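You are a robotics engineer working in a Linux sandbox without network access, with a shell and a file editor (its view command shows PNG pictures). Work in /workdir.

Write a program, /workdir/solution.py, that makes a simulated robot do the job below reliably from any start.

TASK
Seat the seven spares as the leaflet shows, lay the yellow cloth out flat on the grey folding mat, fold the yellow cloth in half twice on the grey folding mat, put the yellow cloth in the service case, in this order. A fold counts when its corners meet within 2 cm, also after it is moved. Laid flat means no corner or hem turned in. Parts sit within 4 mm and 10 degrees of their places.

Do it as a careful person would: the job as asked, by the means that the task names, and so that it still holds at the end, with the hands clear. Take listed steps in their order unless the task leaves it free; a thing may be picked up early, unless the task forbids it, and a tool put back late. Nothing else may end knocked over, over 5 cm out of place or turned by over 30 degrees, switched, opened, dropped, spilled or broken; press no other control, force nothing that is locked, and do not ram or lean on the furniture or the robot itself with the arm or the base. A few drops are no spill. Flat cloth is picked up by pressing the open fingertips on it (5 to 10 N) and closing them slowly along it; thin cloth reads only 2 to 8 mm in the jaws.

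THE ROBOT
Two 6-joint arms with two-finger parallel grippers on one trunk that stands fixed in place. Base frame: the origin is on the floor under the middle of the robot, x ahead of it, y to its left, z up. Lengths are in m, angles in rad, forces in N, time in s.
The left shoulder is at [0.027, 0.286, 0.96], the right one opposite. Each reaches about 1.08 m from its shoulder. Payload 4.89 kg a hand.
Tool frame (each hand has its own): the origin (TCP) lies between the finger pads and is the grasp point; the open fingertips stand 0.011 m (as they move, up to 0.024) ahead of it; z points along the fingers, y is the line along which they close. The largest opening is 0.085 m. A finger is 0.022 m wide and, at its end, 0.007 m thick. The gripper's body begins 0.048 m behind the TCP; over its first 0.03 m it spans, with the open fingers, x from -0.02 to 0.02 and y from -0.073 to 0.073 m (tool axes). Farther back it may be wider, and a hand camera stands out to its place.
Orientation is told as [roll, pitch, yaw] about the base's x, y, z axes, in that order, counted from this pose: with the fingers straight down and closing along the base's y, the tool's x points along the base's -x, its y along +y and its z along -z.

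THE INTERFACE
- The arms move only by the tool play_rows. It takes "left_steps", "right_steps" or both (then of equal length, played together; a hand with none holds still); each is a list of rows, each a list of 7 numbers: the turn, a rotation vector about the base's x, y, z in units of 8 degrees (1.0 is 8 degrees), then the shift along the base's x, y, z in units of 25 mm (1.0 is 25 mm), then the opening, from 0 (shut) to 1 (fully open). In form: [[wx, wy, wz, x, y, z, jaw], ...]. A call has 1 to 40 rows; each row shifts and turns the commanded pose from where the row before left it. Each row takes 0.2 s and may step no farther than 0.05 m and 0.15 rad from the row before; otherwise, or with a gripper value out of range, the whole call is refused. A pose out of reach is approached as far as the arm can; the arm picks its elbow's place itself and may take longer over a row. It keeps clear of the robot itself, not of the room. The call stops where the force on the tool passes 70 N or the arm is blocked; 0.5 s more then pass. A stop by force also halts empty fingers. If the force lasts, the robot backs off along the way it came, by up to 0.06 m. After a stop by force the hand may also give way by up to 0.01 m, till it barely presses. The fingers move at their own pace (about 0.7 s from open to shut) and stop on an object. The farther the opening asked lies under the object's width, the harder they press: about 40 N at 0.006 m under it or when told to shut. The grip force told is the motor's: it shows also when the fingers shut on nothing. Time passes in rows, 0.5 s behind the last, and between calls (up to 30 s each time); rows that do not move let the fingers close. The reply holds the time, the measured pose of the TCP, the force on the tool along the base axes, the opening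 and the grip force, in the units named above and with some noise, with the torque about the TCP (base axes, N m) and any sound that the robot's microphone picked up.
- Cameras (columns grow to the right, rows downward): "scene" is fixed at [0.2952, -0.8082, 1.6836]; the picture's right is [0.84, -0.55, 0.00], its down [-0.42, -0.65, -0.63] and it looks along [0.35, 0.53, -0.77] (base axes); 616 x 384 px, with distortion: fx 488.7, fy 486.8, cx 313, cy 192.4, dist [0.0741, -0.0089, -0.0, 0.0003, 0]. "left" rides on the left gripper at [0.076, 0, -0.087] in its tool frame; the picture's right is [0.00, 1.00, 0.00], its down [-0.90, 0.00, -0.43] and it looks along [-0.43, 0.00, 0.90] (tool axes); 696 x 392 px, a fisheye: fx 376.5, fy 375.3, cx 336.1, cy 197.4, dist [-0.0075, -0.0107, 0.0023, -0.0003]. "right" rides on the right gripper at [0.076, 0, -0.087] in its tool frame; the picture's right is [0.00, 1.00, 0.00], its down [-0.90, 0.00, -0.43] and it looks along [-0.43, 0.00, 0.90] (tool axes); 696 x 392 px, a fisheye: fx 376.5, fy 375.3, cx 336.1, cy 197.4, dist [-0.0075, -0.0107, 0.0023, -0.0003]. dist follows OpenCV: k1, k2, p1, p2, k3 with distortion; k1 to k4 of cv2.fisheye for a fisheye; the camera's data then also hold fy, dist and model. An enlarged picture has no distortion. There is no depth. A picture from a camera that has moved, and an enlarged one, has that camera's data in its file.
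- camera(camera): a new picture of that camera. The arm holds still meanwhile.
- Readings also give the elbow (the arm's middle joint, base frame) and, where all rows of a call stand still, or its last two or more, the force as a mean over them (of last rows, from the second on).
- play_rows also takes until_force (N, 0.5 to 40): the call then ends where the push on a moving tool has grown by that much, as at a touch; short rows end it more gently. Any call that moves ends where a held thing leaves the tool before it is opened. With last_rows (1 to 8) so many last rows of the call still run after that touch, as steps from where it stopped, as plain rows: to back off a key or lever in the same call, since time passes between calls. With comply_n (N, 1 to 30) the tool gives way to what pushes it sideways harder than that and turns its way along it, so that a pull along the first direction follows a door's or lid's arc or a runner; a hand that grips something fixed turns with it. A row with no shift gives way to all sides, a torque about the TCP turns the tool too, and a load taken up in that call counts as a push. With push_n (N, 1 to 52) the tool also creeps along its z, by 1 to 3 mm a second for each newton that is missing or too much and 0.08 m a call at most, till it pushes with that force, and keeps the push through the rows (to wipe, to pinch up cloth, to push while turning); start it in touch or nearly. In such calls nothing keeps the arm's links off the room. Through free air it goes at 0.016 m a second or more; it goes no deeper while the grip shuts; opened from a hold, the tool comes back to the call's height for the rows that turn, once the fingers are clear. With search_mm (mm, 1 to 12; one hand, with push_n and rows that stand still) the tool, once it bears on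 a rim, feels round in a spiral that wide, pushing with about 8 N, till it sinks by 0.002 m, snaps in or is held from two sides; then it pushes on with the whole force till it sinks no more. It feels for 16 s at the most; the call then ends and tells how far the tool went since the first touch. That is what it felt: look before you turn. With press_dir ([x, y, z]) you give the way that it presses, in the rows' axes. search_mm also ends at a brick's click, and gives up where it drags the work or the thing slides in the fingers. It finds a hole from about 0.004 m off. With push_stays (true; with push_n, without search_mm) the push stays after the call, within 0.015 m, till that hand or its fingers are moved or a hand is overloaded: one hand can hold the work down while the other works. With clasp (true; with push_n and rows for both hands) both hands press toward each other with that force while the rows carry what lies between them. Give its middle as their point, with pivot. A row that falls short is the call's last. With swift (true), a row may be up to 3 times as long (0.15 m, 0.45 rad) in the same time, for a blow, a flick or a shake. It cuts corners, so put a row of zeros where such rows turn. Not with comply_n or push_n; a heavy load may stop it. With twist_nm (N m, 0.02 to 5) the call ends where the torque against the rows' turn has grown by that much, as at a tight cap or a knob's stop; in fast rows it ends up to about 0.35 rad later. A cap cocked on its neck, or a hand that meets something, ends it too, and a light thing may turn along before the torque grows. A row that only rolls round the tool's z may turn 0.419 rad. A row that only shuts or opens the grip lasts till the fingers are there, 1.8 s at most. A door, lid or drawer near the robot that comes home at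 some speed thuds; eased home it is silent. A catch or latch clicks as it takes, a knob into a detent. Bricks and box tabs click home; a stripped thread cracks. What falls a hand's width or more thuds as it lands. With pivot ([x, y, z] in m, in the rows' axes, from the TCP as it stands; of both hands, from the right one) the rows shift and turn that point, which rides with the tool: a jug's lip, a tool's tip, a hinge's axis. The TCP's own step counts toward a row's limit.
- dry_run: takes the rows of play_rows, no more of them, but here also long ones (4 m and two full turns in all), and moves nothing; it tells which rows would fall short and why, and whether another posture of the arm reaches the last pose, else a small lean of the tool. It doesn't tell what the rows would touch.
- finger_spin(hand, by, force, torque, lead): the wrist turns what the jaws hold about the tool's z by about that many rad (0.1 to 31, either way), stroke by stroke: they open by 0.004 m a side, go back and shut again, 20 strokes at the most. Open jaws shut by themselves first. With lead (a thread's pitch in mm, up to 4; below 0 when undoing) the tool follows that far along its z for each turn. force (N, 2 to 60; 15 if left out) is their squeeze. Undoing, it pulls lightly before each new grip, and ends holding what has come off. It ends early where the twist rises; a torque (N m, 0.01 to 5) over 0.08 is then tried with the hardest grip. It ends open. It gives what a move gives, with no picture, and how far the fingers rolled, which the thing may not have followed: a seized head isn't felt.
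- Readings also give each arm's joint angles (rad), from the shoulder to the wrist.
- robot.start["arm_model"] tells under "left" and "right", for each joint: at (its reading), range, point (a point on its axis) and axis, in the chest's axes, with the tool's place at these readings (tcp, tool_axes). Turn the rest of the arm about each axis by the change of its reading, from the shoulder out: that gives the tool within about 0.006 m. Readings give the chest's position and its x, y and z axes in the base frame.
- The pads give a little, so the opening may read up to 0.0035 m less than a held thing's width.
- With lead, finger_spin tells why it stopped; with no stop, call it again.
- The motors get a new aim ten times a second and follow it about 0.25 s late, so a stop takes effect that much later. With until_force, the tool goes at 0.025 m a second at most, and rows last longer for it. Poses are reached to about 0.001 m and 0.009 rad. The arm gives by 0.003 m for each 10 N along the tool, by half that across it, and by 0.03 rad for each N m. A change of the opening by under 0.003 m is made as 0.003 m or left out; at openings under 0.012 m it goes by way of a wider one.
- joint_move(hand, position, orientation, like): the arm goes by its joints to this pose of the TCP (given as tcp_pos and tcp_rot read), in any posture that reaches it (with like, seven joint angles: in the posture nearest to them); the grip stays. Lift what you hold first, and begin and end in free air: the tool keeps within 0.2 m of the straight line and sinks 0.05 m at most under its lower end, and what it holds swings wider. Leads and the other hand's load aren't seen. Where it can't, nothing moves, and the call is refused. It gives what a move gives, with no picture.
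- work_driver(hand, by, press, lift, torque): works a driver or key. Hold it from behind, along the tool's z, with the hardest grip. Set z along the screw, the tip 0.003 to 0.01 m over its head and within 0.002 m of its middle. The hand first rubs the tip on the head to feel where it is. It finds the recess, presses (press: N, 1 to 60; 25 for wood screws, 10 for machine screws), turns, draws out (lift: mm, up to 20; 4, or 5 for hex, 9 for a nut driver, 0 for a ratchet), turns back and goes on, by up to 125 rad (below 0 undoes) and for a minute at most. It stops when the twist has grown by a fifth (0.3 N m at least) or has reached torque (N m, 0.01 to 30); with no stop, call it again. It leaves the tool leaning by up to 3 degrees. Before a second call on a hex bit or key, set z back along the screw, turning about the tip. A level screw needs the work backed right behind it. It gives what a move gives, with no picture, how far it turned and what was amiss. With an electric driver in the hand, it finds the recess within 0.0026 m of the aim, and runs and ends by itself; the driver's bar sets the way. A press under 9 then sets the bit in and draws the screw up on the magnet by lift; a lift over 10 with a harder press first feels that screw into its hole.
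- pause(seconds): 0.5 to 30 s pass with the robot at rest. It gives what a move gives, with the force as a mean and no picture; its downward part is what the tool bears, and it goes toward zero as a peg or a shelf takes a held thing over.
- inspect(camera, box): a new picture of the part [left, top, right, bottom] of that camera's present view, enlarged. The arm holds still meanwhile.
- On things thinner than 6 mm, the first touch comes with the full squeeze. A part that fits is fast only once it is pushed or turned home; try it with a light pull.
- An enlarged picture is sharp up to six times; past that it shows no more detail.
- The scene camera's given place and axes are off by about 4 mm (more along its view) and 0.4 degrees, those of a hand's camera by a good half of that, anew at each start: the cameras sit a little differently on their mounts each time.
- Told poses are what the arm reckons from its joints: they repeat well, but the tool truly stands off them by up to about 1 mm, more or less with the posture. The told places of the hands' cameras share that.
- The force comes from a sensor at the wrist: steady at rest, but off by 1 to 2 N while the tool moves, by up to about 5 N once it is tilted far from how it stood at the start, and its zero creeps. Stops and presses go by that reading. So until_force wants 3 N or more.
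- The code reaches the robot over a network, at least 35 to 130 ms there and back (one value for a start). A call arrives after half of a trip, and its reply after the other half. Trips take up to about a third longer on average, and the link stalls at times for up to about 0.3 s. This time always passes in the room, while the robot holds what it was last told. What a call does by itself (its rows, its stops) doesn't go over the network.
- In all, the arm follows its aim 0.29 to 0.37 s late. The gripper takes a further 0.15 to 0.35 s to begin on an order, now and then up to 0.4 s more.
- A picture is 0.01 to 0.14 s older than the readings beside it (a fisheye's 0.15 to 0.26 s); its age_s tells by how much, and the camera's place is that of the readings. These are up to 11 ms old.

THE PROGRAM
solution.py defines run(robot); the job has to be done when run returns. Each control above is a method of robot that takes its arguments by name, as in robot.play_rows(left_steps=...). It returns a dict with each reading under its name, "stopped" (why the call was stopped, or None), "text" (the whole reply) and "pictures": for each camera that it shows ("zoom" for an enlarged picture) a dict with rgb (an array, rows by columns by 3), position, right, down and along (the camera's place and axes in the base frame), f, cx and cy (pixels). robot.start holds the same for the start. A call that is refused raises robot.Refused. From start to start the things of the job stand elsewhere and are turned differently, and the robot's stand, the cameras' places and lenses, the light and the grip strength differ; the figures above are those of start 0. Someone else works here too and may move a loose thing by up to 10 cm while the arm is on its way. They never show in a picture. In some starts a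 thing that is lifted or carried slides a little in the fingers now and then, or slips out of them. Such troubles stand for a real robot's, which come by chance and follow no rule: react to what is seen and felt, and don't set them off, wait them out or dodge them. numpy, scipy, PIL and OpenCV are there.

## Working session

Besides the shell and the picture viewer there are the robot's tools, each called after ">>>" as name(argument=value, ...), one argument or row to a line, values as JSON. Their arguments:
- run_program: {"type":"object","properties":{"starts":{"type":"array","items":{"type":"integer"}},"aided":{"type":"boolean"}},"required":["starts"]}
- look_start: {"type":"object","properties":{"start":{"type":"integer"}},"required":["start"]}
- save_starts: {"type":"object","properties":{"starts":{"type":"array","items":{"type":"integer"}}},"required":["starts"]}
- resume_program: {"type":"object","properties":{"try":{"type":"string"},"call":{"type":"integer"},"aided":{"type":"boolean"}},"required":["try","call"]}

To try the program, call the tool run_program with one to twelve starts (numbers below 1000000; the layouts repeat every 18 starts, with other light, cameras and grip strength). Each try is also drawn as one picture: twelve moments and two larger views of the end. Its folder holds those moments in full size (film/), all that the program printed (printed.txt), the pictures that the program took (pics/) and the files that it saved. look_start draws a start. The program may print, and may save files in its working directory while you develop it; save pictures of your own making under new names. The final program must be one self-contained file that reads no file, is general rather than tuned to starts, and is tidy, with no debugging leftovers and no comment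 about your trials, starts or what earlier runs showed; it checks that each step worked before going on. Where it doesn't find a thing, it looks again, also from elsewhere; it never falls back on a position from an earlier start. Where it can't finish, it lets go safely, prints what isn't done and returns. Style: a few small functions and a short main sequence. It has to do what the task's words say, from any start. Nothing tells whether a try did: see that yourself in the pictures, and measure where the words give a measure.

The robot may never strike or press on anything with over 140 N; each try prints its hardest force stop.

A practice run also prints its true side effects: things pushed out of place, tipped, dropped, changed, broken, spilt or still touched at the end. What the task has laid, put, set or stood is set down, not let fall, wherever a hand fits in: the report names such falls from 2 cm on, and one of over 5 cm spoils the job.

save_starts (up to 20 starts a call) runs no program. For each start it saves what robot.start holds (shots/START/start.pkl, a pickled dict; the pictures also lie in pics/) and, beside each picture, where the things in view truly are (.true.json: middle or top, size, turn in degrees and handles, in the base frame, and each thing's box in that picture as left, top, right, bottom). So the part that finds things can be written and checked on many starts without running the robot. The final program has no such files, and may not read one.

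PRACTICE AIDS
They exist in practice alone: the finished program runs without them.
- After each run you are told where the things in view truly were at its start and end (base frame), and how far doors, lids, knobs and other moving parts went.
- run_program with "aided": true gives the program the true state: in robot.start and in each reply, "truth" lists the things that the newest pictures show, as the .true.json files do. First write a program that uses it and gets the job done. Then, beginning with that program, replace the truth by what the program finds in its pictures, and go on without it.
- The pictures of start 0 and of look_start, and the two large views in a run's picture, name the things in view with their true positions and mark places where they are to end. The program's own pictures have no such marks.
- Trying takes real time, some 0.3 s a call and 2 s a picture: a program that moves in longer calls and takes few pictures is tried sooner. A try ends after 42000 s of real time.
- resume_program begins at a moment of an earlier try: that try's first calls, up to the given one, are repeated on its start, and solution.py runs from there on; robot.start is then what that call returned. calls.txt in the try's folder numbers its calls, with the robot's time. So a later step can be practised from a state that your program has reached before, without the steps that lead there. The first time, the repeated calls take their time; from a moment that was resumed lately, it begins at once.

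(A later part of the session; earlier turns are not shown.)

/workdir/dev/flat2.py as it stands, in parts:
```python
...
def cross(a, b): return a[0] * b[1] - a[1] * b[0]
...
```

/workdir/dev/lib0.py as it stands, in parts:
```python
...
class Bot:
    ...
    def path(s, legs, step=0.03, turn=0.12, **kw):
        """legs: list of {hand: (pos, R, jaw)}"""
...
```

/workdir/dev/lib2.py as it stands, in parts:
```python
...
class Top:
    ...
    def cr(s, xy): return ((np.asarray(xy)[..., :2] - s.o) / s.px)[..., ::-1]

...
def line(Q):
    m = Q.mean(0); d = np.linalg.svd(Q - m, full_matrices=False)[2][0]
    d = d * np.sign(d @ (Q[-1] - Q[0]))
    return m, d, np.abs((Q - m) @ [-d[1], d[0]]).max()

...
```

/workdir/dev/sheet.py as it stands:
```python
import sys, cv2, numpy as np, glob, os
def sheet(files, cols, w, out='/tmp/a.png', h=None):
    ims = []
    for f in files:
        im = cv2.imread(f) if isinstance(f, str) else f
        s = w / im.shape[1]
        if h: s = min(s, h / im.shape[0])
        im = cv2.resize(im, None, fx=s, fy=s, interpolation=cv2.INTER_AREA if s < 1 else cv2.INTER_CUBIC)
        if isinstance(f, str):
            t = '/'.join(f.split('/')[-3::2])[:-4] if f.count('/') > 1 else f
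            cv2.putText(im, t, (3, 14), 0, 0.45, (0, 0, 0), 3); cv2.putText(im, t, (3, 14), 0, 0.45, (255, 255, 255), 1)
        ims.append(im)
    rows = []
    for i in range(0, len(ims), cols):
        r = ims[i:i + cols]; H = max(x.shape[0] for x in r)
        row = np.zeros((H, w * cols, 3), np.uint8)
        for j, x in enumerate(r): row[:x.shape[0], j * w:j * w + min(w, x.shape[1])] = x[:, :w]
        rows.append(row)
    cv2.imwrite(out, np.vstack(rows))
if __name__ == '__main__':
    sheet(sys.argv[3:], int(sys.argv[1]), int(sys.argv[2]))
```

>>> run_program(
  starts=[0,1,2,3,4,7,8,9,10,13,15,17],
  aided=true,
)

```text
start 0: the program ran to its end; ended at 41 s after 32 calls; force stops 0; side effects: none; picture: runs/014_start0/film.png
truly, at the start (base frame, m): oil bottle middle [0.934, -0.503, 0.782], turned -118.0 degrees; grease pot middle [0.675, -0.454, 0.762], turned -106.0 degrees; filter cartridge middle [0.686, -0.575, 0.764], turned 101.0 degrees; spare relay middle [0.744, -0.593, 0.762], turned -172.0 degrees; shock absorber middle [0.751, -0.52, 0.77], turned -180.0 degrees; suction cup middle [0.637, -0.559, 0.761], turned 163.0 degrees; suction cup middle [0.776, -0.453, 0.761], turned 144.0 degrees; yellow cloth middle [0.683, 0.315, 0.757], its own corners [[0.713, 0.378, 0.741], [0.668, 0.319, 0.741], [0.639, 0.185, 0.741], [0.685, 0.328, 0.776]], 21% lying open; grey folding mat top [0.688, -0.007, 0.742], turned -90.0 degrees; case top [0.611, -0.3, 0.744], turned -90.0 degrees
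truly, at the end (base frame, m): oil bottle middle [0.934, -0.503, 0.782], turned -118.0 degrees; grease pot middle [0.675, -0.454, 0.762], turned -106.0 degrees; filter cartridge middle [0.686, -0.575, 0.764], turned 101.0 degrees; spare relay middle [0.744, -0.593, 0.762], turned -172.0 degrees; shock absorber middle [0.751, -0.52, 0.77], turned -180.0 degrees; suction cup middle [0.637, -0.559, 0.761], turned 163.0 degrees; suction cup middle [0.776, -0.453, 0.761], turned 144.0 degrees; yellow cloth middle [0.683, 0.315, 0.757], its own corners [[0.713, 0.378, 0.741], [0.668, 0.319, 0.741], [0.639, 0.185, 0.741], [0.685, 0.328, 0.776]], 21% lying open; grey folding mat top [0.688, -0.007, 0.742], turned -90.0 degrees; case top [0.611, -0.3, 0.744], turned -90.0 degrees

start 1: the program ran to its end; ended at 43 s after 32 calls; force stops 0; side effects: none; picture: runs/014_start1/film.png
truly, at the start (base frame, m): oil bottle middle [0.94, -0.318, 0.782], turned -106.0 degrees; grease pot middle [0.653, -0.298, 0.762], turned 153.0 degrees; filter cartridge middle [0.619, -0.382, 0.764], turned -80.0 degrees; spare relay middle [0.674, -0.489, 0.762], turned -115.0 degrees; shock absorber middle [0.721, -0.434, 0.77], turned 25.0 degrees; suction cup middle [0.855, -0.425, 0.761], turned -136.0 degrees; suction cup middle [0.769, -0.311, 0.761], turned -42.0 degrees; yellow cloth middle [0.759, 0.424, 0.756], its own corners [[0.757, 0.506, 0.741], [0.727, 0.438, 0.742], [0.779, 0.29, 0.743], [0.815, 0.422, 0.741]], 22% lying open; grey folding mat top [0.788, 0.143, 0.742], turned -90.0 degrees; case top [0.711, -0.15, 0.744], turned -90.0 degrees; service case middle [0.77, -0.15, 0.752], turned -90.0 degrees
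truly, at the end (base frame, m): oil bottle middle [0.94, -0.318, 0.782], turned -106.0 degrees; grease pot middle [0.653, -0.298, 0.762], turned 153.0 degrees; filter cartridge middle [0.619, -0.382, 0.764], turned -80.0 degrees; spare relay middle [0.674, -0.489, 0.762], turned -115.0 degrees; shock absorber middle [0.721, -0.434, 0.77], turned 25.0 degrees; suction cup middle [0.855, -0.425, 0.761], turned -136.0 degrees; suction cup middle [0.769, -0.311, 0.761], turned -42.0 degrees; yellow cloth middle [0.759, 0.424, 0.756], its own corners [[0.757, 0.506, 0.741], [0.727, 0.438, 0.742], [0.779, 0.29, 0.743], [0.815, 0.422, 0.741]], 22% lying open; grey folding mat top [0.788, 0.143, 0.742], turned -90.0 degrees; case top [0.711, -0.15, 0.744], turned -90.0 degrees

start 2: the program ran to its end; ended at 38 s after 32 calls; force stops 0; side effects: none; picture: runs/014_start2/film.png
truly, at the start (base frame, m): oil bottle middle [0.721, -0.407, 0.782], turned 119.0 degrees; grease pot middle [0.813, -0.306, 0.762], turned 61.0 degrees; filter cartridge middle [0.666, -0.454, 0.764], turned -89.0 degrees; spare relay middle [0.462, -0.425, 0.762], turned 104.0 degrees; shock absorber middle [0.487, -0.337, 0.77], turned 34.0 degrees; suction cup middle [0.615, -0.368, 0.761], turned 58.0 degrees; suction cup middle [0.552, -0.362, 0.761], turned -19.0 degrees; yellow cloth middle [0.602, 0.429, 0.756], its own corners [[0.614, 0.514, 0.741], [0.58, 0.437, 0.741], [0.576, 0.295, 0.743], [0.517, 0.454, 0.744]], 29% lying open; grey folding mat top [0.638, 0.143, 0.742], turned -90.0 degrees; case top [0.561, -0.15, 0.744], turned -90.0 degrees; service case middle [0.62, -0.15, 0.752], turned -90.0 degrees
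truly, at the end (base frame, m): oil bottle middle [0.721, -0.407, 0.782], turned 119.0 degrees; grease pot middle [0.813, -0.306, 0.762], turned 61.0 degrees; filter cartridge middle [0.666, -0.454, 0.764], turned -89.0 degrees; spare relay middle [0.462, -0.425, 0.762], turned 104.0 degrees; shock absorber middle [0.487, -0.337, 0.77], turned 34.0 degrees; suction cup middle [0.615, -0.368, 0.761], turned 58.0 degrees; suction cup middle [0.552, -0.362, 0.761], turned -19.0 degrees; yellow cloth middle [0.602, 0.429, 0.756], its own corners [[0.614, 0.514, 0.741], [0.58, 0.437, 0.741], [0.576, 0.295, 0.743], [0.517, 0.454, 0.744]], 29% lying open; grey folding mat top [0.638, 0.143, 0.742], turned -90.0 degrees; case top [0.561, -0.15, 0.744], turned -90.0 degrees

start 3: the program ran to its end; ended at 45 s after 32 calls; force stops 0; side effects: none; picture: runs/014_start3/film.png
truly, at the start (base frame, m): oil bottle middle [0.897, -0.367, 0.782], turned -72.0 degrees; grease pot middle [0.801, -0.446, 0.762], turned -34.0 degrees; filter cartridge middle [0.823, -0.366, 0.764], turned 146.0 degrees; spare relay middle [0.675, -0.389, 0.762], turned -39.0 degrees; shock absorber middle [0.879, -0.519, 0.77], turned 53.0 degrees; suction cup middle [0.674, -0.519, 0.761], turned -158.0 degrees; suction cup middle [0.975, -0.364, 0.761], turned 104.0 degrees; yellow cloth middle [0.827, 0.386, 0.758], its own corners [[0.811, 0.461, 0.741], [0.803, 0.382, 0.743], [0.812, 0.254, 0.743], [0.818, 0.41, 0.8]], 20% lying open; grey folding mat top [0.788, 0.093, 0.742], turned -90.0 degrees; case top [0.711, -0.2, 0.744], turned -90.0 degrees; service case middle [0.77, -0.2, 0.752], turned -90.0 degrees
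truly, at the end (base frame, m): oil bottle middle [0.897, -0.367, 0.782], turned -72.0 degrees; grease pot middle [0.801, -0.446, 0.762], turned -34.0 degrees; filter cartridge middle [0.823, -0.366, 0.764], turned 146.0 degrees; spare relay middle [0.675, -0.389, 0.762], turned -39.0 degrees; shock absorber middle [0.879, -0.519, 0.77], turned 53.0 degrees; suction cup middle [0.674, -0.519, 0.761], turned -158.0 degrees; suction cup middle [0.975, -0.364, 0.761], turned 104.0 degrees; yellow cloth middle [0.827, 0.386, 0.758], its own corners [[0.811, 0.461, 0.741], [0.803, 0.382, 0.743], [0.812, 0.254, 0.743], [0.818, 0.41, 0.8]], 20% lying open; grey folding mat top [0.788, 0.093, 0.742], turned -90.0 degrees; case top [0.711, -0.2, 0.744], turned -90.0 degrees

start 4: the program ran to its end; ended at 41 s after 32 calls; force stops 0; side effects: none; picture: runs/014_start4/film.png
truly, at the start (base frame, m): oil bottle middle [0.587, -0.482, 0.782], turned -54.0 degrees; grease pot middle [0.892, -0.469, 0.762], turned 78.0 degrees; filter cartridge middle [0.785, -0.481, 0.764], turned -173.0 degrees; spare relay middle [0.793, -0.647, 0.762], turned -53.0 degrees; shock absorber middle [0.735, -0.557, 0.77], turned -1.0 degrees; suction cup middle [0.668, -0.472, 0.761], turned 156.0 degrees; suction cup middle [0.657, -0.666, 0.761], turned 96.0 degrees; yellow cloth middle [0.782, 0.294, 0.756], its own corners [[0.777, 0.376, 0.741], [0.751, 0.291, 0.742], [0.762, 0.162, 0.743], [0.717, 0.314, 0.746]], 24% lying open; grey folding mat top [0.738, -0.007, 0.742], turned -90.0 degrees; case top [0.661, -0.3, 0.744], turned -90.0 degrees; service case middle [0.72, -0.3, 0.752], turned -90.0 degrees
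truly, at the end (base frame, m): oil bottle middle [0.587, -0.482, 0.782], turned -54.0 degrees; grease pot middle [0.892, -0.469, 0.762], turned 78.0 degrees; filter cartridge middle [0.785, -0.481, 0.764], turned -173.0 degrees; spare relay middle [0.793, -0.647, 0.762], turned -53.0 degrees; shock absorber middle [0.735, -0.557, 0.77], turned -1.0 degrees; suction cup middle [0.668, -0.472, 0.761], turned 156.0 degrees; suction cup middle [0.657, -0.666, 0.761], turned 96.0 degrees; yellow cloth middle [0.782, 0.294, 0.756], its own corners [[0.777, 0.376, 0.741], [0.751, 0.291, 0.742], [0.762, 0.162, 0.743], [0.717, 0.314, 0.746]], 24% lying open; grey folding mat top [0.738, -0.007, 0.742], turned -90.0 degrees; case top [0.661, -0.3, 0.744], turned -90.0 degrees

start 7: the program ran to its end; ended at 41 s after 32 calls; force stops 0; side effects: none; picture: runs/014_start7/film.png
truly, at the start (base frame, m): oil bottle middle [0.706, -0.586, 0.782], turned 12.0 degrees; grease pot middle [0.834, -0.428, 0.762], turned 146.0 degrees; filter cartridge middle [0.678, -0.408, 0.764], turned -180.0 degrees; spare relay middle [0.714, -0.457, 0.762], turned 127.0 degrees; shock absorber middle [0.579, -0.393, 0.77], turned -14.0 degrees; suction cup middle [0.631, -0.455, 0.761], turned 70.0 degrees; suction cup middle [0.784, -0.562, 0.761], turned -161.0 degrees; yellow cloth middle [0.682, 0.306, 0.756], its own corners [[0.668, 0.399, 0.741], [0.664, 0.311, 0.741], [0.666, 0.166, 0.743], [0.779, 0.339, 0.741]], 31% lying open; grey folding mat top [0.738, 0.043, 0.742], turned -90.0 degrees; case top [0.661, -0.25, 0.744], turned -90.0 degrees
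truly, at the end (base frame, m): oil bottle middle [0.706, -0.586, 0.782], turned 12.0 degrees; grease pot middle [0.834, -0.428, 0.762], turned 146.0 degrees; filter cartridge middle [0.678, -0.408, 0.764], turned -180.0 degrees; spare relay middle [0.714, -0.457, 0.762], turned 127.0 degrees; shock absorber middle [0.579, -0.393, 0.77], turned -14.0 degrees; suction cup middle [0.631, -0.455, 0.761], turned 70.0 degrees; suction cup middle [0.784, -0.562, 0.761], turned -161.0 degrees; yellow cloth middle [0.682, 0.306, 0.756], its own corners [[0.668, 0.399, 0.741], [0.664, 0.311, 0.741], [0.666, 0.166, 0.743], [0.779, 0.339, 0.741]], 31% lying open; grey folding mat top [0.738, 0.043, 0.742], turned -90.0 degrees; case top [0.661, -0.25, 0.744], turned -90.0 degrees

start 8: the program ran to its end; ended at 45 s after 32 calls; force stops 0; side effects: none; picture: runs/014_start8/film.png
truly, at the start (base frame, m): oil bottle middle [0.915, -0.437, 0.782], turned -35.0 degrees; grease pot middle [0.866, -0.615, 0.762], turned 156.0 degrees; filter cartridge middle [0.664, -0.47, 0.764], turned -76.0 degrees; spare relay middle [0.787, -0.508, 0.762], turned 1.0 degrees; shock absorber middle [0.716, -0.5, 0.77], turned 161.0 degrees; suction cup middle [0.672, -0.546, 0.761], turned 86.0 degrees; suction cup middle [0.764, -0.58, 0.761], turned 141.0 degrees; yellow cloth middle [0.816, 0.244, 0.756], its own corners [[0.833, 0.31, 0.741], [0.793, 0.242, 0.742], [0.776, 0.12, 0.749], [0.844, 0.247, 0.774]], 20% lying open; grey folding mat top [0.788, -0.007, 0.742], turned -90.0 degrees; case top [0.711, -0.3, 0.744], turned -90.0 degrees
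truly, at the end (base frame, m): oil bottle middle [0.915, -0.437, 0.782], turned -35.0 degrees; grease pot middle [0.866, -0.615, 0.762], turned 156.0 degrees; filter cartridge middle [0.664, -0.47, 0.764], turned -76.0 degrees; spare relay middle [0.787, -0.508, 0.762], turned 1.0 degrees; shock absorber middle [0.716, -0.5, 0.77], turned 161.0 degrees; suction cup middle [0.672, -0.546, 0.761], turned 86.0 degrees; suction cup middle [0.764, -0.58, 0.761], turned 141.0 degrees; yellow cloth middle [0.816, 0.244, 0.756], its own corners [[0.833, 0.31, 0.741], [0.793, 0.242, 0.742], [0.776, 0.12, 0.749], [0.844, 0.247, 0.774]], 20% lying open; grey folding mat top [0.788, -0.007, 0.742], turned -90.0 degrees; case top [0.711, -0.3, 0.744], turned -90.0 degrees

start 9: the program ran to its end; ended at 40 s after 32 calls; force stops 0; side effects: none; picture: runs/014_start9/film.png
truly, at the start (base frame, m): oil bottle middle [0.596, -0.418, 0.782], turned -74.0 degrees; grease pot middle [0.727, -0.577, 0.762], turned 83.0 degrees; filter cartridge middle [0.535, -0.46, 0.764], turned -36.0 degrees; spare relay middle [0.771, -0.384, 0.762], turned -3.0 degrees; shock absorber middle [0.689, -0.383, 0.77], turned -36.0 degrees; suction cup middle [0.827, -0.437, 0.761], turned 128.0 degrees; suction cup middle [0.541, -0.405, 0.761], turned -92.0 degrees; yellow cloth middle [0.605, 0.3, 0.759], its own corners [[0.656, 0.361, 0.741], [0.65, 0.301, 0.741], [0.52, 0.244, 0.741], [0.649, 0.259, 0.741]], 24% lying open; grey folding mat top [0.688, 0.043, 0.742], turned -90.0 degrees; case top [0.611, -0.25, 0.744], turned -90.0 degrees; service case middle [0.67, -0.25, 0.752], turned -90.0 degrees; leaflet middle [0.996, -0.174, 0.873], turned -104.0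 degrees
truly, at the end (base frame, m): oil bottle middle [0.596, -0.418, 0.782], turned -74.0 degrees; grease pot middle [0.727, -0.577, 0.762], turned 83.0 degrees; filter cartridge middle [0.535, -0.46, 0.764], turned -36.0 degrees; spare relay middle [0.771, -0.384, 0.762], turned -3.0 degrees; shock absorber middle [0.689, -0.383, 0.77], turned -36.0 degrees; suction cup middle [0.827, -0.437, 0.761], turned 128.0 degrees; suction cup middle [0.541, -0.405, 0.761], turned -92.0 degrees; yellow cloth middle [0.605, 0.3, 0.759], its own corners [[0.656, 0.361, 0.741], [0.65, 0.301, 0.741], [0.52, 0.244, 0.741], [0.649, 0.259, 0.741]], 24% lying open; grey folding mat top [0.688, 0.043, 0.742], turned -90.0 degrees; case top [0.611, -0.25, 0.744], turned -90.0 degrees

start 10: the program ran to its end; ended at 40 s after 32 calls; force stops 0; side effects: none; picture: runs/014_start10/film.png
truly, at the start (base frame, m): oil bottle middle [0.764, -0.508, 0.782], turned 168.0 degrees; grease pot middle [0.708, -0.406, 0.762], turned 177.0 degrees; filter cartridge middle [0.862, -0.275, 0.764], turned -8.0 degrees; spare relay middle [0.506, -0.426, 0.762], turned 57.0 degrees; shock absorber middle [0.662, -0.48, 0.77], turned -15.0 degrees; suction cup middle [0.529, -0.496, 0.761], turned -21.0 degrees; suction cup middle [0.713, -0.599, 0.761], turned -133.0 degrees; yellow cloth middle [0.73, 0.33, 0.758], its own corners [[0.724, 0.414, 0.741], [0.71, 0.339, 0.742], [0.743, 0.205, 0.743], [0.643, 0.31, 0.741]], 29% lying open; grey folding mat top [0.688, 0.043, 0.742], turned -90.0 degrees; case top [0.611, -0.25, 0.744], turned -90.0 degrees; service case middle [0.67, -0.25, 0.752], turned -90.0 degrees
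truly, at the end (base frame, m): oil bottle middle [0.764, -0.508, 0.782], turned 168.0 degrees; grease pot middle [0.708, -0.406, 0.762], turned 177.0 degrees; filter cartridge middle [0.862, -0.275, 0.764], turned -8.0 degrees; spare relay middle [0.506, -0.426, 0.762], turned 57.0 degrees; shock absorber middle [0.662, -0.48, 0.77], turned -15.0 degrees; suction cup middle [0.529, -0.496, 0.761], turned -21.0 degrees; suction cup middle [0.713, -0.599, 0.761], turned -133.0 degrees; yellow cloth middle [0.73, 0.33, 0.758], its own corners [[0.724, 0.414, 0.741], [0.71, 0.339, 0.742], [0.743, 0.205, 0.743], [0.643, 0.31, 0.741]], 29% lying open; grey folding mat top [0.688, 0.043, 0.742], turned -90.0 degrees; case top [0.611, -0.25, 0.744], turned -90.0 degrees

start 13: the program ran to its end; ended at 42 s after 32 calls; force stops 0; side effects: none; picture: runs/014_start13/film.png
truly, at the start (base frame, m): oil bottle middle [0.629, -0.302, 0.782], turned 110.0 degrees; grease pot middle [0.757, -0.445, 0.762], turned -88.0 degrees; filter cartridge middle [0.938, -0.156, 0.764], turned -130.0 degrees; spare relay middle [0.847, -0.306, 0.762], turned -53.0 degrees; shock absorber middle [0.693, -0.402, 0.77], turned -120.0 degrees; suction cup middle [0.921, -0.241, 0.761], turned -131.0 degrees; suction cup middle [0.77, -0.298, 0.761], turned 11.0 degrees; yellow cloth middle [0.667, 0.476, 0.757], its own corners [[0.698, 0.539, 0.741], [0.663, 0.471, 0.741], [0.618, 0.352, 0.748], [0.591, 0.523, 0.741]], 27% lying open; grey folding mat top [0.738, 0.193, 0.742], turned -90.0 degrees; case top [0.661, -0.1, 0.744], turned -90.0 degrees; service case middle [0.72, -0.1, 0.752], turned -90.0 degrees
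truly, at the end (base frame, m): oil bottle middle [0.629, -0.302, 0.782], turned 110.0 degrees; grease pot middle [0.757, -0.445, 0.762], turned -88.0 degrees; filter cartridge middle [0.938, -0.156, 0.764], turned -130.0 degrees; spare relay middle [0.847, -0.306, 0.762], turned -53.0 degrees; shock absorber middle [0.693, -0.402, 0.77], turned -120.0 degrees; suction cup middle [0.921, -0.241, 0.761], turned -131.0 degrees; suction cup middle [0.77, -0.298, 0.761], turned 11.0 degrees; yellow cloth middle [0.667, 0.476, 0.757], its own corners [[0.698, 0.539, 0.741], [0.663, 0.471, 0.741], [0.618, 0.352, 0.748], [0.591, 0.523, 0.741]], 27% lying open; grey folding mat top [0.738, 0.193, 0.742], turned -90.0 degrees; case top [0.661, -0.1, 0.744], turned -90.0 degrees

start 15: the program ran to its end; ended at 41 s after 32 calls; force stops 0; side effects: none; picture: runs/014_start15/film.png
truly, at the start (base frame, m): oil bottle middle [0.71, -0.474, 0.782], turned 166.0 degrees; grease pot middle [0.831, -0.489, 0.762], turned 71.0 degrees; filter cartridge middle [0.586, -0.5, 0.764], turned -41.0 degrees; spare relay middle [0.639, -0.533, 0.762], turned -82.0 degrees; shock absorber middle [0.861, -0.587, 0.77], turned 22.0 degrees; suction cup middle [0.515, -0.566, 0.761], turned 69.0 degrees; suction cup middle [0.702, -0.641, 0.761], turned 84.0 degrees; yellow cloth middle [0.691, 0.24, 0.758], its own corners [[0.68, 0.316, 0.741], [0.675, 0.236, 0.741], [0.702, 0.107, 0.743], [0.612, 0.228, 0.741]], 24% lying open; grey folding mat top [0.688, -0.007, 0.742], turned -90.0 degrees; case top [0.611, -0.3, 0.744], turned -90.0 degrees
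truly, at the end (base frame, m): oil bottle middle [0.71, -0.474, 0.782], turned 166.0 degrees; grease pot middle [0.831, -0.489, 0.762], turned 71.0 degrees; filter cartridge middle [0.586, -0.5, 0.764], turned -41.0 degrees; spare relay middle [0.639, -0.533, 0.762], turned -82.0 degrees; shock absorber middle [0.861, -0.587, 0.77], turned 22.0 degrees; suction cup middle [0.515, -0.566, 0.761], turned 69.0 degrees; suction cup middle [0.702, -0.641, 0.761], turned 84.0 degrees; yellow cloth middle [0.691, 0.24, 0.758], its own corners [[0.68, 0.316, 0.741], [0.675, 0.236, 0.741], [0.702, 0.107, 0.743], [0.612, 0.228, 0.741]], 24% lying open; grey folding mat top [0.688, -0.007, 0.742], turned -90.0 degrees; case top [0.611, -0.3, 0.744], turned -90.0 degrees

start 17: the program ran to its end; ended at 41 s after 32 calls; force stops 0; side effects: none; picture: runs/014_start17/film.png
truly, at the start (base frame, m): oil bottle middle [0.477, -0.294, 0.782], turned -4.0 degrees; grease pot middle [0.381, -0.353, 0.762], turned -58.0 degrees; filter cartridge middle [0.485, -0.496, 0.764], turned 82.0 degrees; spare relay middle [0.562, -0.474, 0.762], turned 3.0 degrees; shock absorber middle [0.65, -0.379, 0.77], turned -166.0 degrees; suction cup middle [0.568, -0.39, 0.761], turned 111.0 degrees; suction cup middle [0.623, -0.282, 0.761], turned -71.0 degrees; yellow cloth middle [0.442, 0.478, 0.756], its own corners [[0.406, 0.552, 0.741], [0.406, 0.464, 0.743], [0.455, 0.348, 0.741], [0.505, 0.466, 0.747]], 23% lying open; grey folding mat top [0.488, 0.143, 0.742], turned -90.0 degrees; case top [0.411, -0.15, 0.744], turned -90.0 degrees; service case middle [0.47, -0.15, 0.752], turned -90.0 degrees; leaflet middle [0.81, -0.159, 0.873], turned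 -91.0 degrees
truly, at the end (base frame, m): oil bottle middle [0.477, -0.294, 0.782], turned -4.0 degrees; grease pot middle [0.381, -0.353, 0.762], turned -58.0 degrees; filter cartridge middle [0.485, -0.496, 0.764], turned 82.0 degrees; spare relay middle [0.562, -0.474, 0.762], turned 3.0 degrees; shock absorber middle [0.65, -0.379, 0.77], turned -166.0 degrees; suction cup middle [0.568, -0.39, 0.761], turned 111.0 degrees; suction cup middle [0.623, -0.282, 0.761], turned -71.0 degrees; yellow cloth middle [0.442, 0.478, 0.756], its own corners [[0.406, 0.552, 0.741], [0.406, 0.464, 0.743], [0.455, 0.348, 0.741], [0.505, 0.466, 0.747]], 23% lying open; grey folding mat top [0.488, 0.143, 0.742], turned -90.0 degrees; case top [0.411, -0.15, 0.744], turned -90.0 degrees
```

```bash
cd /workdir; cat runs/014_*/log.txt | cut -c1-260; python3 - <<'E'
import pickle,cv2,sys,glob
sys.path.insert(0,'dev')
from sheet import sheet
D=pickle.load(open('runs/014_start1/views.pkl','rb'))
sheet([v['pic']['rgb'][...,::-1].copy() for v in D.values()],4,480)
E
```

```text
cat: 'runs/014_*/log.txt': No such file or directory
```

View /tmp/a.png

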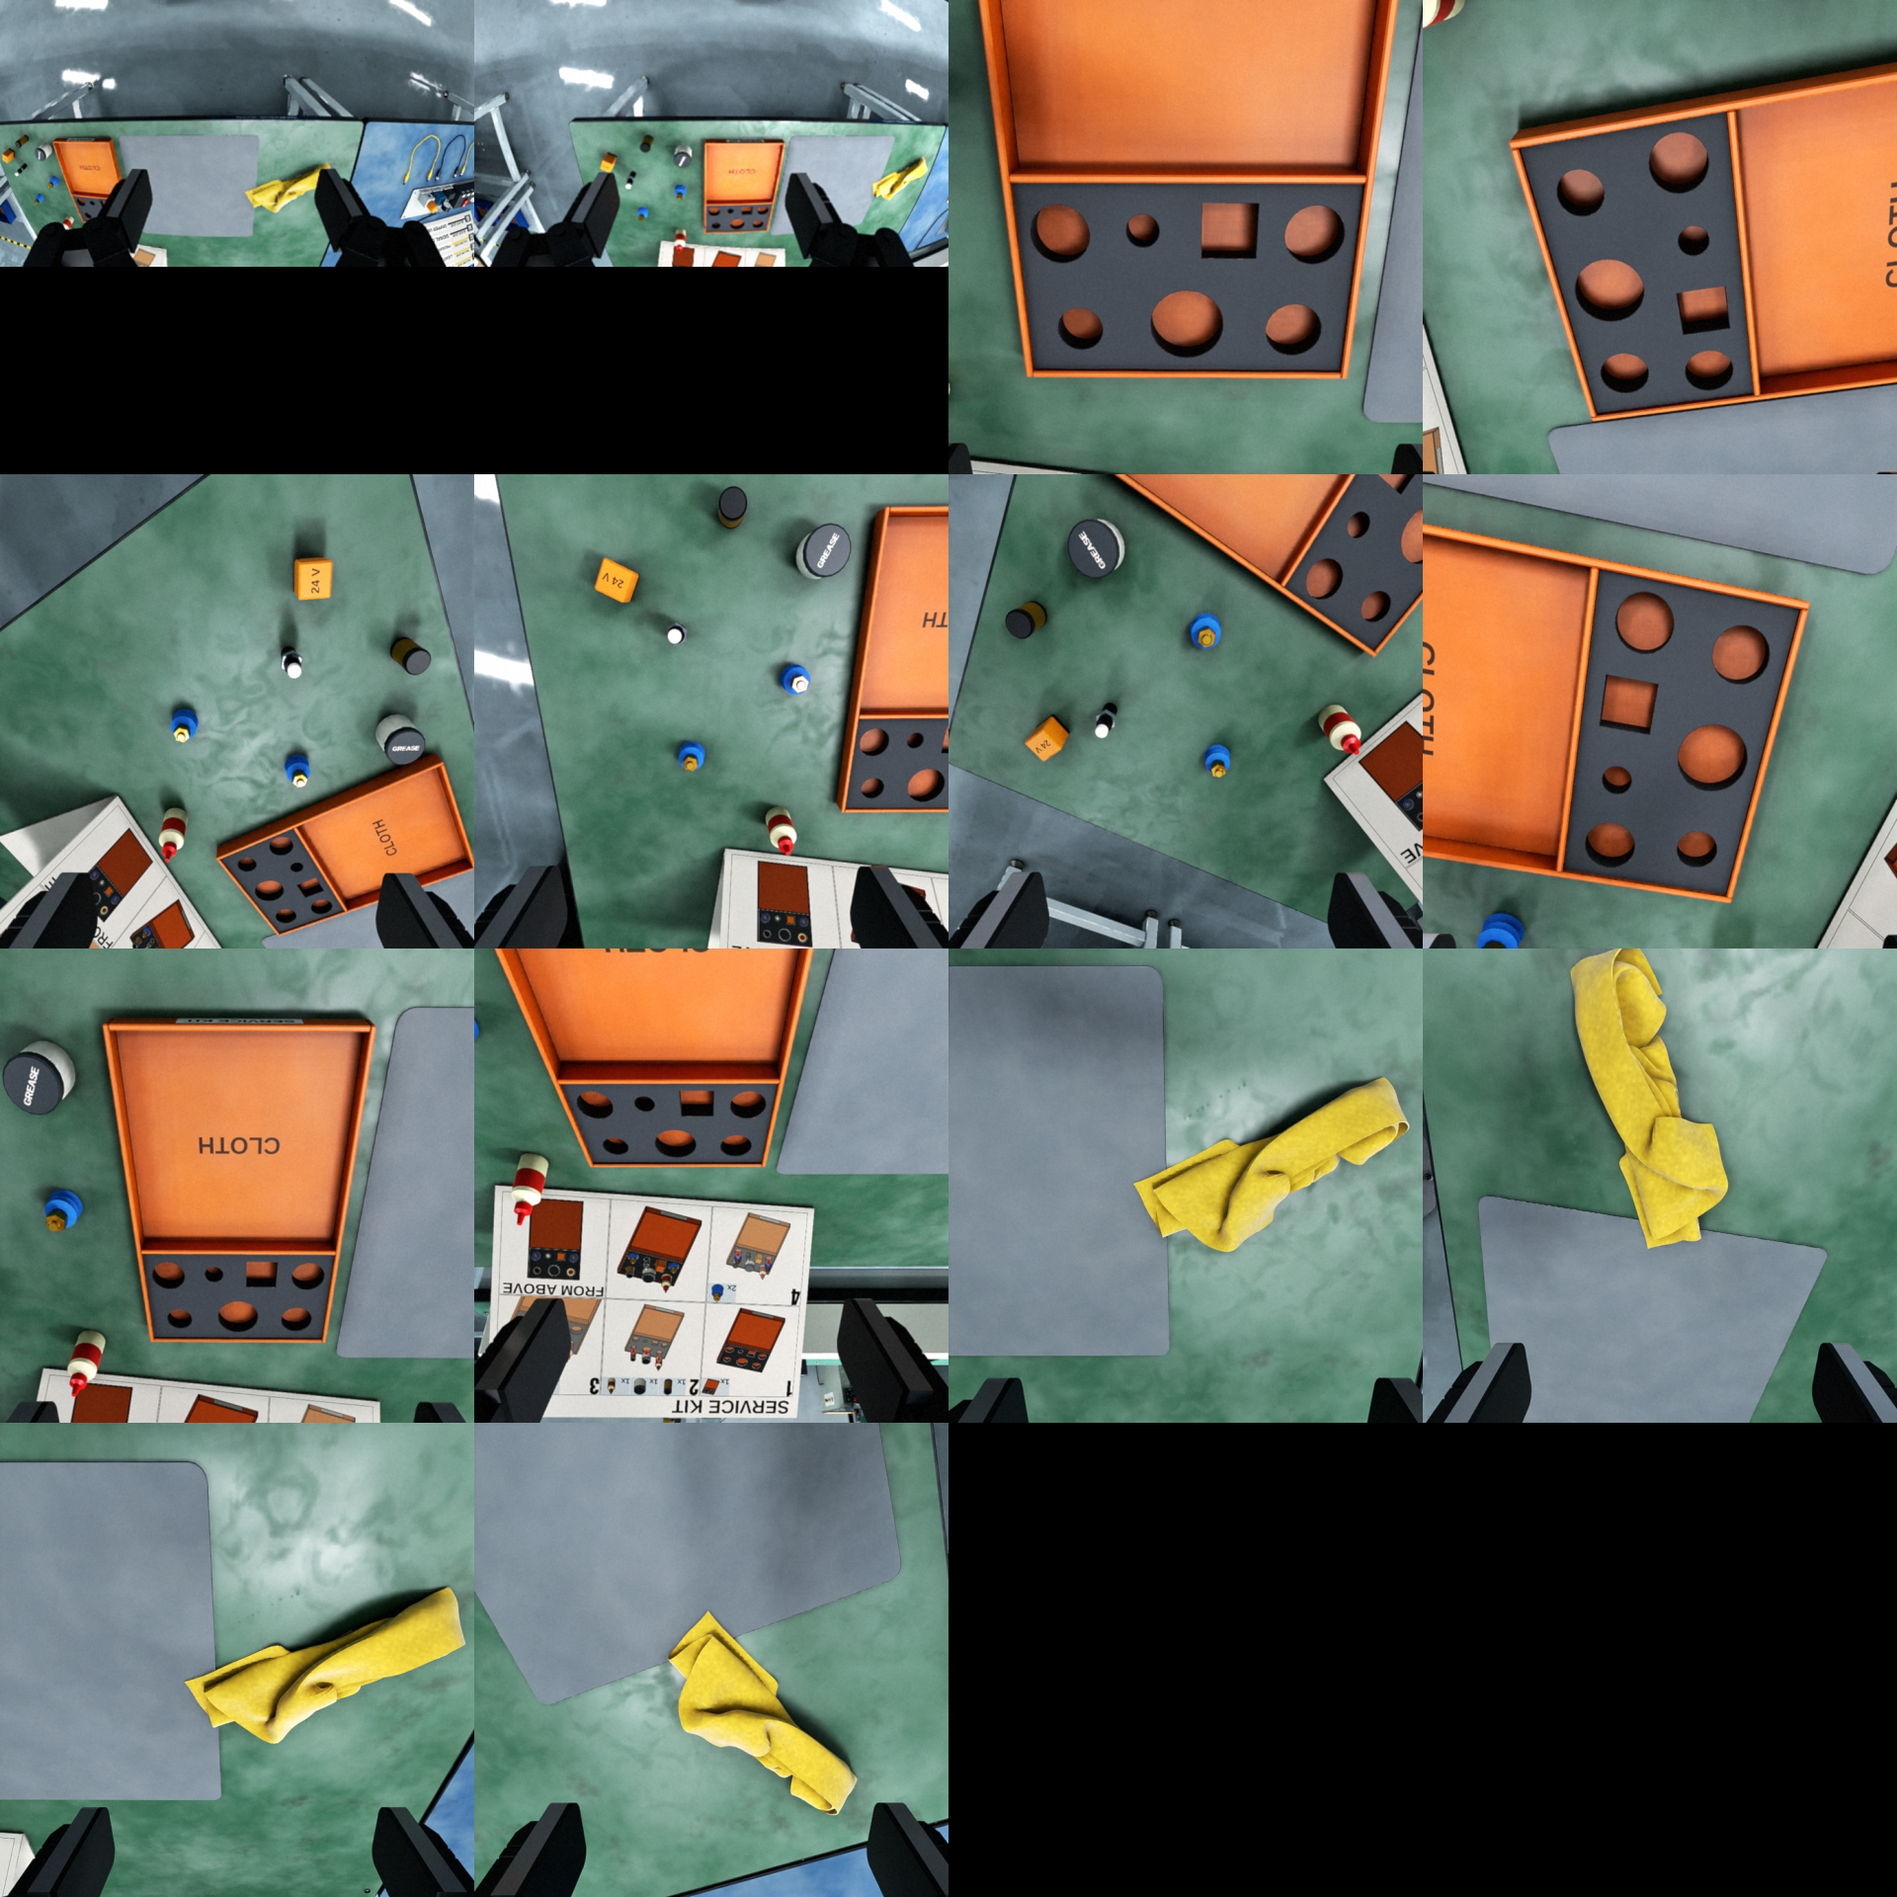

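```bash
cd /workdir; cat > dev/cal0.py <<'E'
import sys, glob; sys.path.insert(0, 'dev')
from lib2 import *
from scipy.optimize import least_squares
from itertools import combinations

def trued(pic, fix):
    A = np.array([pic['right'], pic['down'], pic['along']]).T
    r, d, a = (A @ Rot.from_rotvec(fix[:3]).as_matrix()).T
    return {**pic, 'right': r, 'down': d, 'along': a, 'position': pic['position'] + A @ fix[3:]}

def rays(pic, uv):
    d = ((np.asarray(uv, float) - [pic['cx'], pic['cy']]) / pic['f']) @ np.array([pic['right'], pic['down']]) + pic['along']
    return d / np.linalg.norm(d, axis=-1, keepdims=True)

def meet(a, ua, b, ub):
    da, db = rays(a, ua), rays(b, ub); n = np.cross(da, db); base = b['position'] - a['position']
    s = (np.cross(base, db) * n).sum(1) / (n * n).sum(1)
    return a['position'] + da * s[:, None], n @ base / np.linalg.norm(n, axis=1)

def calibrate(pics):
    sift = cv2.SIFT_create(4000, contrastThreshold=0.006)
    feats = [sift.detectAndCompute(cv2.cvtColor(p['rgb'], cv2.COLOR_RGB2GRAY), None) for p in pics]
    pairs = []
    for i, j in combinations(range(len(pics)), 2):
        ms = [m for m, n in cv2.BFMatcher().knnMatch(feats[i][1], feats[j][1], 2) if m.distance < 0.8 * n.distance]
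        ua = np.array([feats[i][0][m.queryIdx].pt for m in ms]).reshape(-1, 2) + OFF; ub = np.array([feats[j][0][m.trainIdx].pt for m in ms]).reshape(-1, 2) + OFF
        P, gap = meet(pics[i], ua, pics[j], ub)
        ok = (np.abs(gap) < 0.02) & (np.abs(P[:, 2] - 0.76) < 0.08)
        pairs.append((i, j, ua[ok], ub[ok]))
    def res(fix, pts=False):
        q = [trued(p, fix) for p in pics]
        out = [meet(q[i], ua, q[j], ub) for i, j, ua, ub in pairs]
        if pts: return np.vstack([o[0] for o in out]), np.concatenate([o[1] for o in out])
        return np.r_[np.concatenate([o[1] for o in out]) / 0.0004, fix[:3] / 0.005, fix[3:] / 0.003]
    fix = np.zeros(6)
    for scale in (8, 1): fix = least_squares(res, fix, loss='cauchy', f_scale=scale, x_scale=0.003).x
    P, gap = res(fix, True)
    return fix, P, gap, [len(p[2]) for p in pairs]
OFF = 0.
if __name__ == '__main__':
    for f in sorted(glob.glob('runs/014_*/views.pkl')):
        D = pickle.load(open(f, 'rb'))
        for tags in (['foam0', 'foam1', 'foam2', 'sp0', 'sp1', 'sp2', 'case'], ['sp0', 'sp1', 'sp2', 'case'], ['l0', 'l1', 'l2', 'l3']):
            t = time.time(); fix, P, gap, n = calibrate([D[k]['pic'] for k in tags]); ok = np.abs(gap) < 0.001
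            hist, e = np.histogram(P[ok, 2], np.arange(0.72, 0.77, 0.001))
            print(f[9:16], len(tags), tags[0], np.degrees(fix[:3]).round(2), (fix[3:] * 1000).round(1), sum(n), ok.sum(), 'med %.2f' % (np.median(np.abs(gap)) * 1000), 'zmode %.4f' % e[hist.argmax()], '%.1fs' % (time.time() - t))
E
python3 dev/cal0.py
```

```text
start0/ 7 foam0 [-0.12 -0.12 -0.01] [ 2.9 -1.7 -1.9] 709 353 med 1.00 zmode 0.7390 2.6s
start0/ 4 sp0 [-0.06 -0.03 -0.09] [ 2.3 -1.  -3.2] 345 216 med 0.58 zmode 0.7350 1.1s
start0/ 4 l0 [-0.3  -2.63  4.68] [11.5 -1.6  5.4] 185 113 med 0.65 zmode 0.7360 1.1s
start1/ 7 foam0 [ 0.05  0.1  -0.02] [-0.3 -0.4  3.3] 660 313 med 1.16 zmode 0.7420 2.8s
start1/ 4 sp0 [ 0.05  0.29 -0.21] [-1.5  0.6 -1.1] 337 223 med 0.64 zmode 0.7370 1.1s
start1/ 4 l0 [-0.19 -0.41  0.12] [-0.3 -1.1 -0.3] 214 145 med 0.49 zmode 0.7380 0.9s
start10 7 foam0 [-0.1  -0.17  0.05] [-0.1 -3.6 -4. ] 583 255 med 1.29 zmode 0.7410 2.7s
start10 4 sp0 [-0.09 -0.26  0.07] [ 0.5 -3.8 -3.2] 253 135 med 0.85 zmode 0.7400 1.1s
start10 4 l0 [ 0.29  1.12 -0.98] [-3.3  0.9  4.1] 281 196 med 0.52 zmode 0.7400 1.1s
start13 7 foam0 [-0.51  0.05 -0.04] [-1.8 -3.  -0. ] 538 276 med 0.96 zmode 0.7350 1.3s
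start13 4 sp0 [-0.42  0.05 -0.49] [-0.6 -1.1 -3.1] 271 189 med 0.58 zmode 0.7360 0.6s
start13 4 l0 [-0.   -0.25  0.53] [ 4.1  0.9 -3.3] 440 364 med 0.30 zmode 0.7450 0.5s
start15 7 foam0 [ 0.14 -0.19  0.1 ] [ 1.8 -1.   0.2] 653 358 med 0.85 zmode 0.7350 1.3s
start15 4 sp0 [ 0.05  0.02 -0.06] [ 0.3 -1.3 -2. ] 377 252 med 0.55 zmode 0.7360 0.6s
start15 4 l0 [ 0.03 -0.03  0.01] [2.6 2.4 1.1] 212 152 med 0.44 zmode 0.7410 1.1s
start17 7 foam0 [-0.3  -0.08  0.03] [ 2.1  1.1 -1.7] 624 303 med 1.07 zmode 0.7430 1.7s
start17 4 sp0 [-0.24 -0.06  0.17] [1.4 0.8 1.1] 314 199 med 0.57 zmode 0.7370 0.7s
start17 4 l0 [ 0.63  3.79 -6.14] [-17.    6.    1.7] 183 78 med 1.36 zmode 0.7420 1.1s
start2/ 7 foam0 [ 0.26 -0.09  0.11] [ 1.4 -1.2 -1.3] 521 295 med 0.79 zmode 0.7410 0.8s
start2/ 4 sp0 [ 0.25 -0.05  0.2 ] [ 0.7 -2.  -0.2] 280 189 med 0.50 zmode 0.7360 0.4s
start2/ 4 l0 [ 1.53  2.86 -4.19] [-13.2  12.   -9.5] 822 704 med 0.33 zmode 0.7450 0.6s
start3/ 7 foam0 [-0.6  -0.37  0.2 ] [ 0.4  2.4 -7.5] 440 230 med 0.93 zmode 0.7480 0.9s
start3/ 4 sp0 [-0.54  0.03 -0.34] [ -1.9   4.4 -13.4] 235 168 med 0.43 zmode 0.7560 0.4s
start3/ 4 l0 [ 0.67  2.41 -3.48] [-9.8  5.8 -4.7] 348 237 med 0.56 zmode 0.7420 0.4s
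start4/ 7 foam0 [ 0.13 -0.48  0.09] [-0.6  4.7 -6.9] 526 251 med 1.14 zmode 0.7460 2.4s
start4/ 4 sp0 [ 0.02 -0.65  0.34] [ 0.3  2.6 -3.5] 251 135 med 0.70 zmode 0.7460 1.0s
start4/ 4 l0 [-0.56 -0.61  0.09] [ 3.  -4.7  0.6] 653 563 med 0.25 zmode 0.7460 0.5s
start7/ 7 foam0 [ 0.1   0.18 -0.18] [ 1.1 -1.5 -0.9] 669 305 med 1.12 zmode 0.7400 1.0s
start7/ 4 sp0 [-0.01  0.32 -0.31] [ 0.3 -2.2 -2.2] 388 221 med 0.77 zmode 0.7420 0.5s
start7/ 4 l0 [-0.19 -0.31 -0.05] [ 0.5 -2.  -0.9] 202 134 med 0.63 zmode 0.7410 1.1s
start8/ 7 foam0 [-0.09 -0.05 -0.1 ] [ 1.   2.8 -0.1] 503 264 med 0.90 zmode 0.7460 0.8s
start8/ 4 sp0 [-0.2   0.14 -0.39] [ 0.1  3.  -4.6] 259 176 med 0.56 zmode 0.7490 0.4s
start8/ 4 l0 [0.21 0.08 0.02] [ 2.4  4.4 -7.6] 322 198 med 0.69 zmode 0.7520 0.7s
start9/ 7 foam0 [-0.57 -0.3  -0.11] [ 2.5  0.7 -2.4] 597 279 med 1.12 zmode 0.7500 1.1s
start9/ 4 sp0 [-0.41 -0.19 -0.4 ] [ 2.   2.7 -4.6] 292 193 med 0.56 zmode 0.7490 0.5s
start9/ 4 l0 [ 1.44  4.29 -6.05] [-21.2   7.   -4.7] 348 233 med 0.54 zmode 0.7680 0.6s
```

```bash
cd /workdir; python3 - <<'E'
import sys; sys.path.insert(0,'dev')
from lib2 import *
from sheet import sheet
D=pickle.load(open('runs/014_start1/views.pkl','rb'))
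print([t for t in D['foam0']['truth'] if 'case' in t['name']])
c=np.array([0.77,-0.15]); ims=[]
for k in ('foam0','foam2'):
    top=Top(D[k]['pic'],c+[0.09,0],0.11,z=0.762,px=0.00025); im=np.clip(top.rgb[...,::-1]*1.5,0,255).astype(np.uint8).copy()
    for v in np.arange(-0.1,0.21,0.02):
        p=top.cr(c+[v,v]).astype(int); cv2.line(im,(p[0],0),(p[0],12),(255,255,255)); cv2.putText(im,'%d'%round(v*1000),(p[0],26),0,0.45,(255,255,255)); cv2.line(im,(0,p[1]),(12,p[1]),(255,255,255)); cv2.putText(im,'%d'%round(v*1000),(12,p[1]),0,0.45,(255,255,255))
    ims.append(im[:720])
sheet(ims,2,880)
E
```

```text
[{'name': 'case', 'top': [0.711, -0.15, 0.744], 'size': [0.184, 0.184], 'yaw': -90.0}, {'name': 'service case', 'centre': [0.77, -0.15, 0.752], 'size': [0.192, 0.304, 0.024], 'yaw': -90.0, 'tilt': 0, 'foot_top_z': [0.74, 0.764]}]
```

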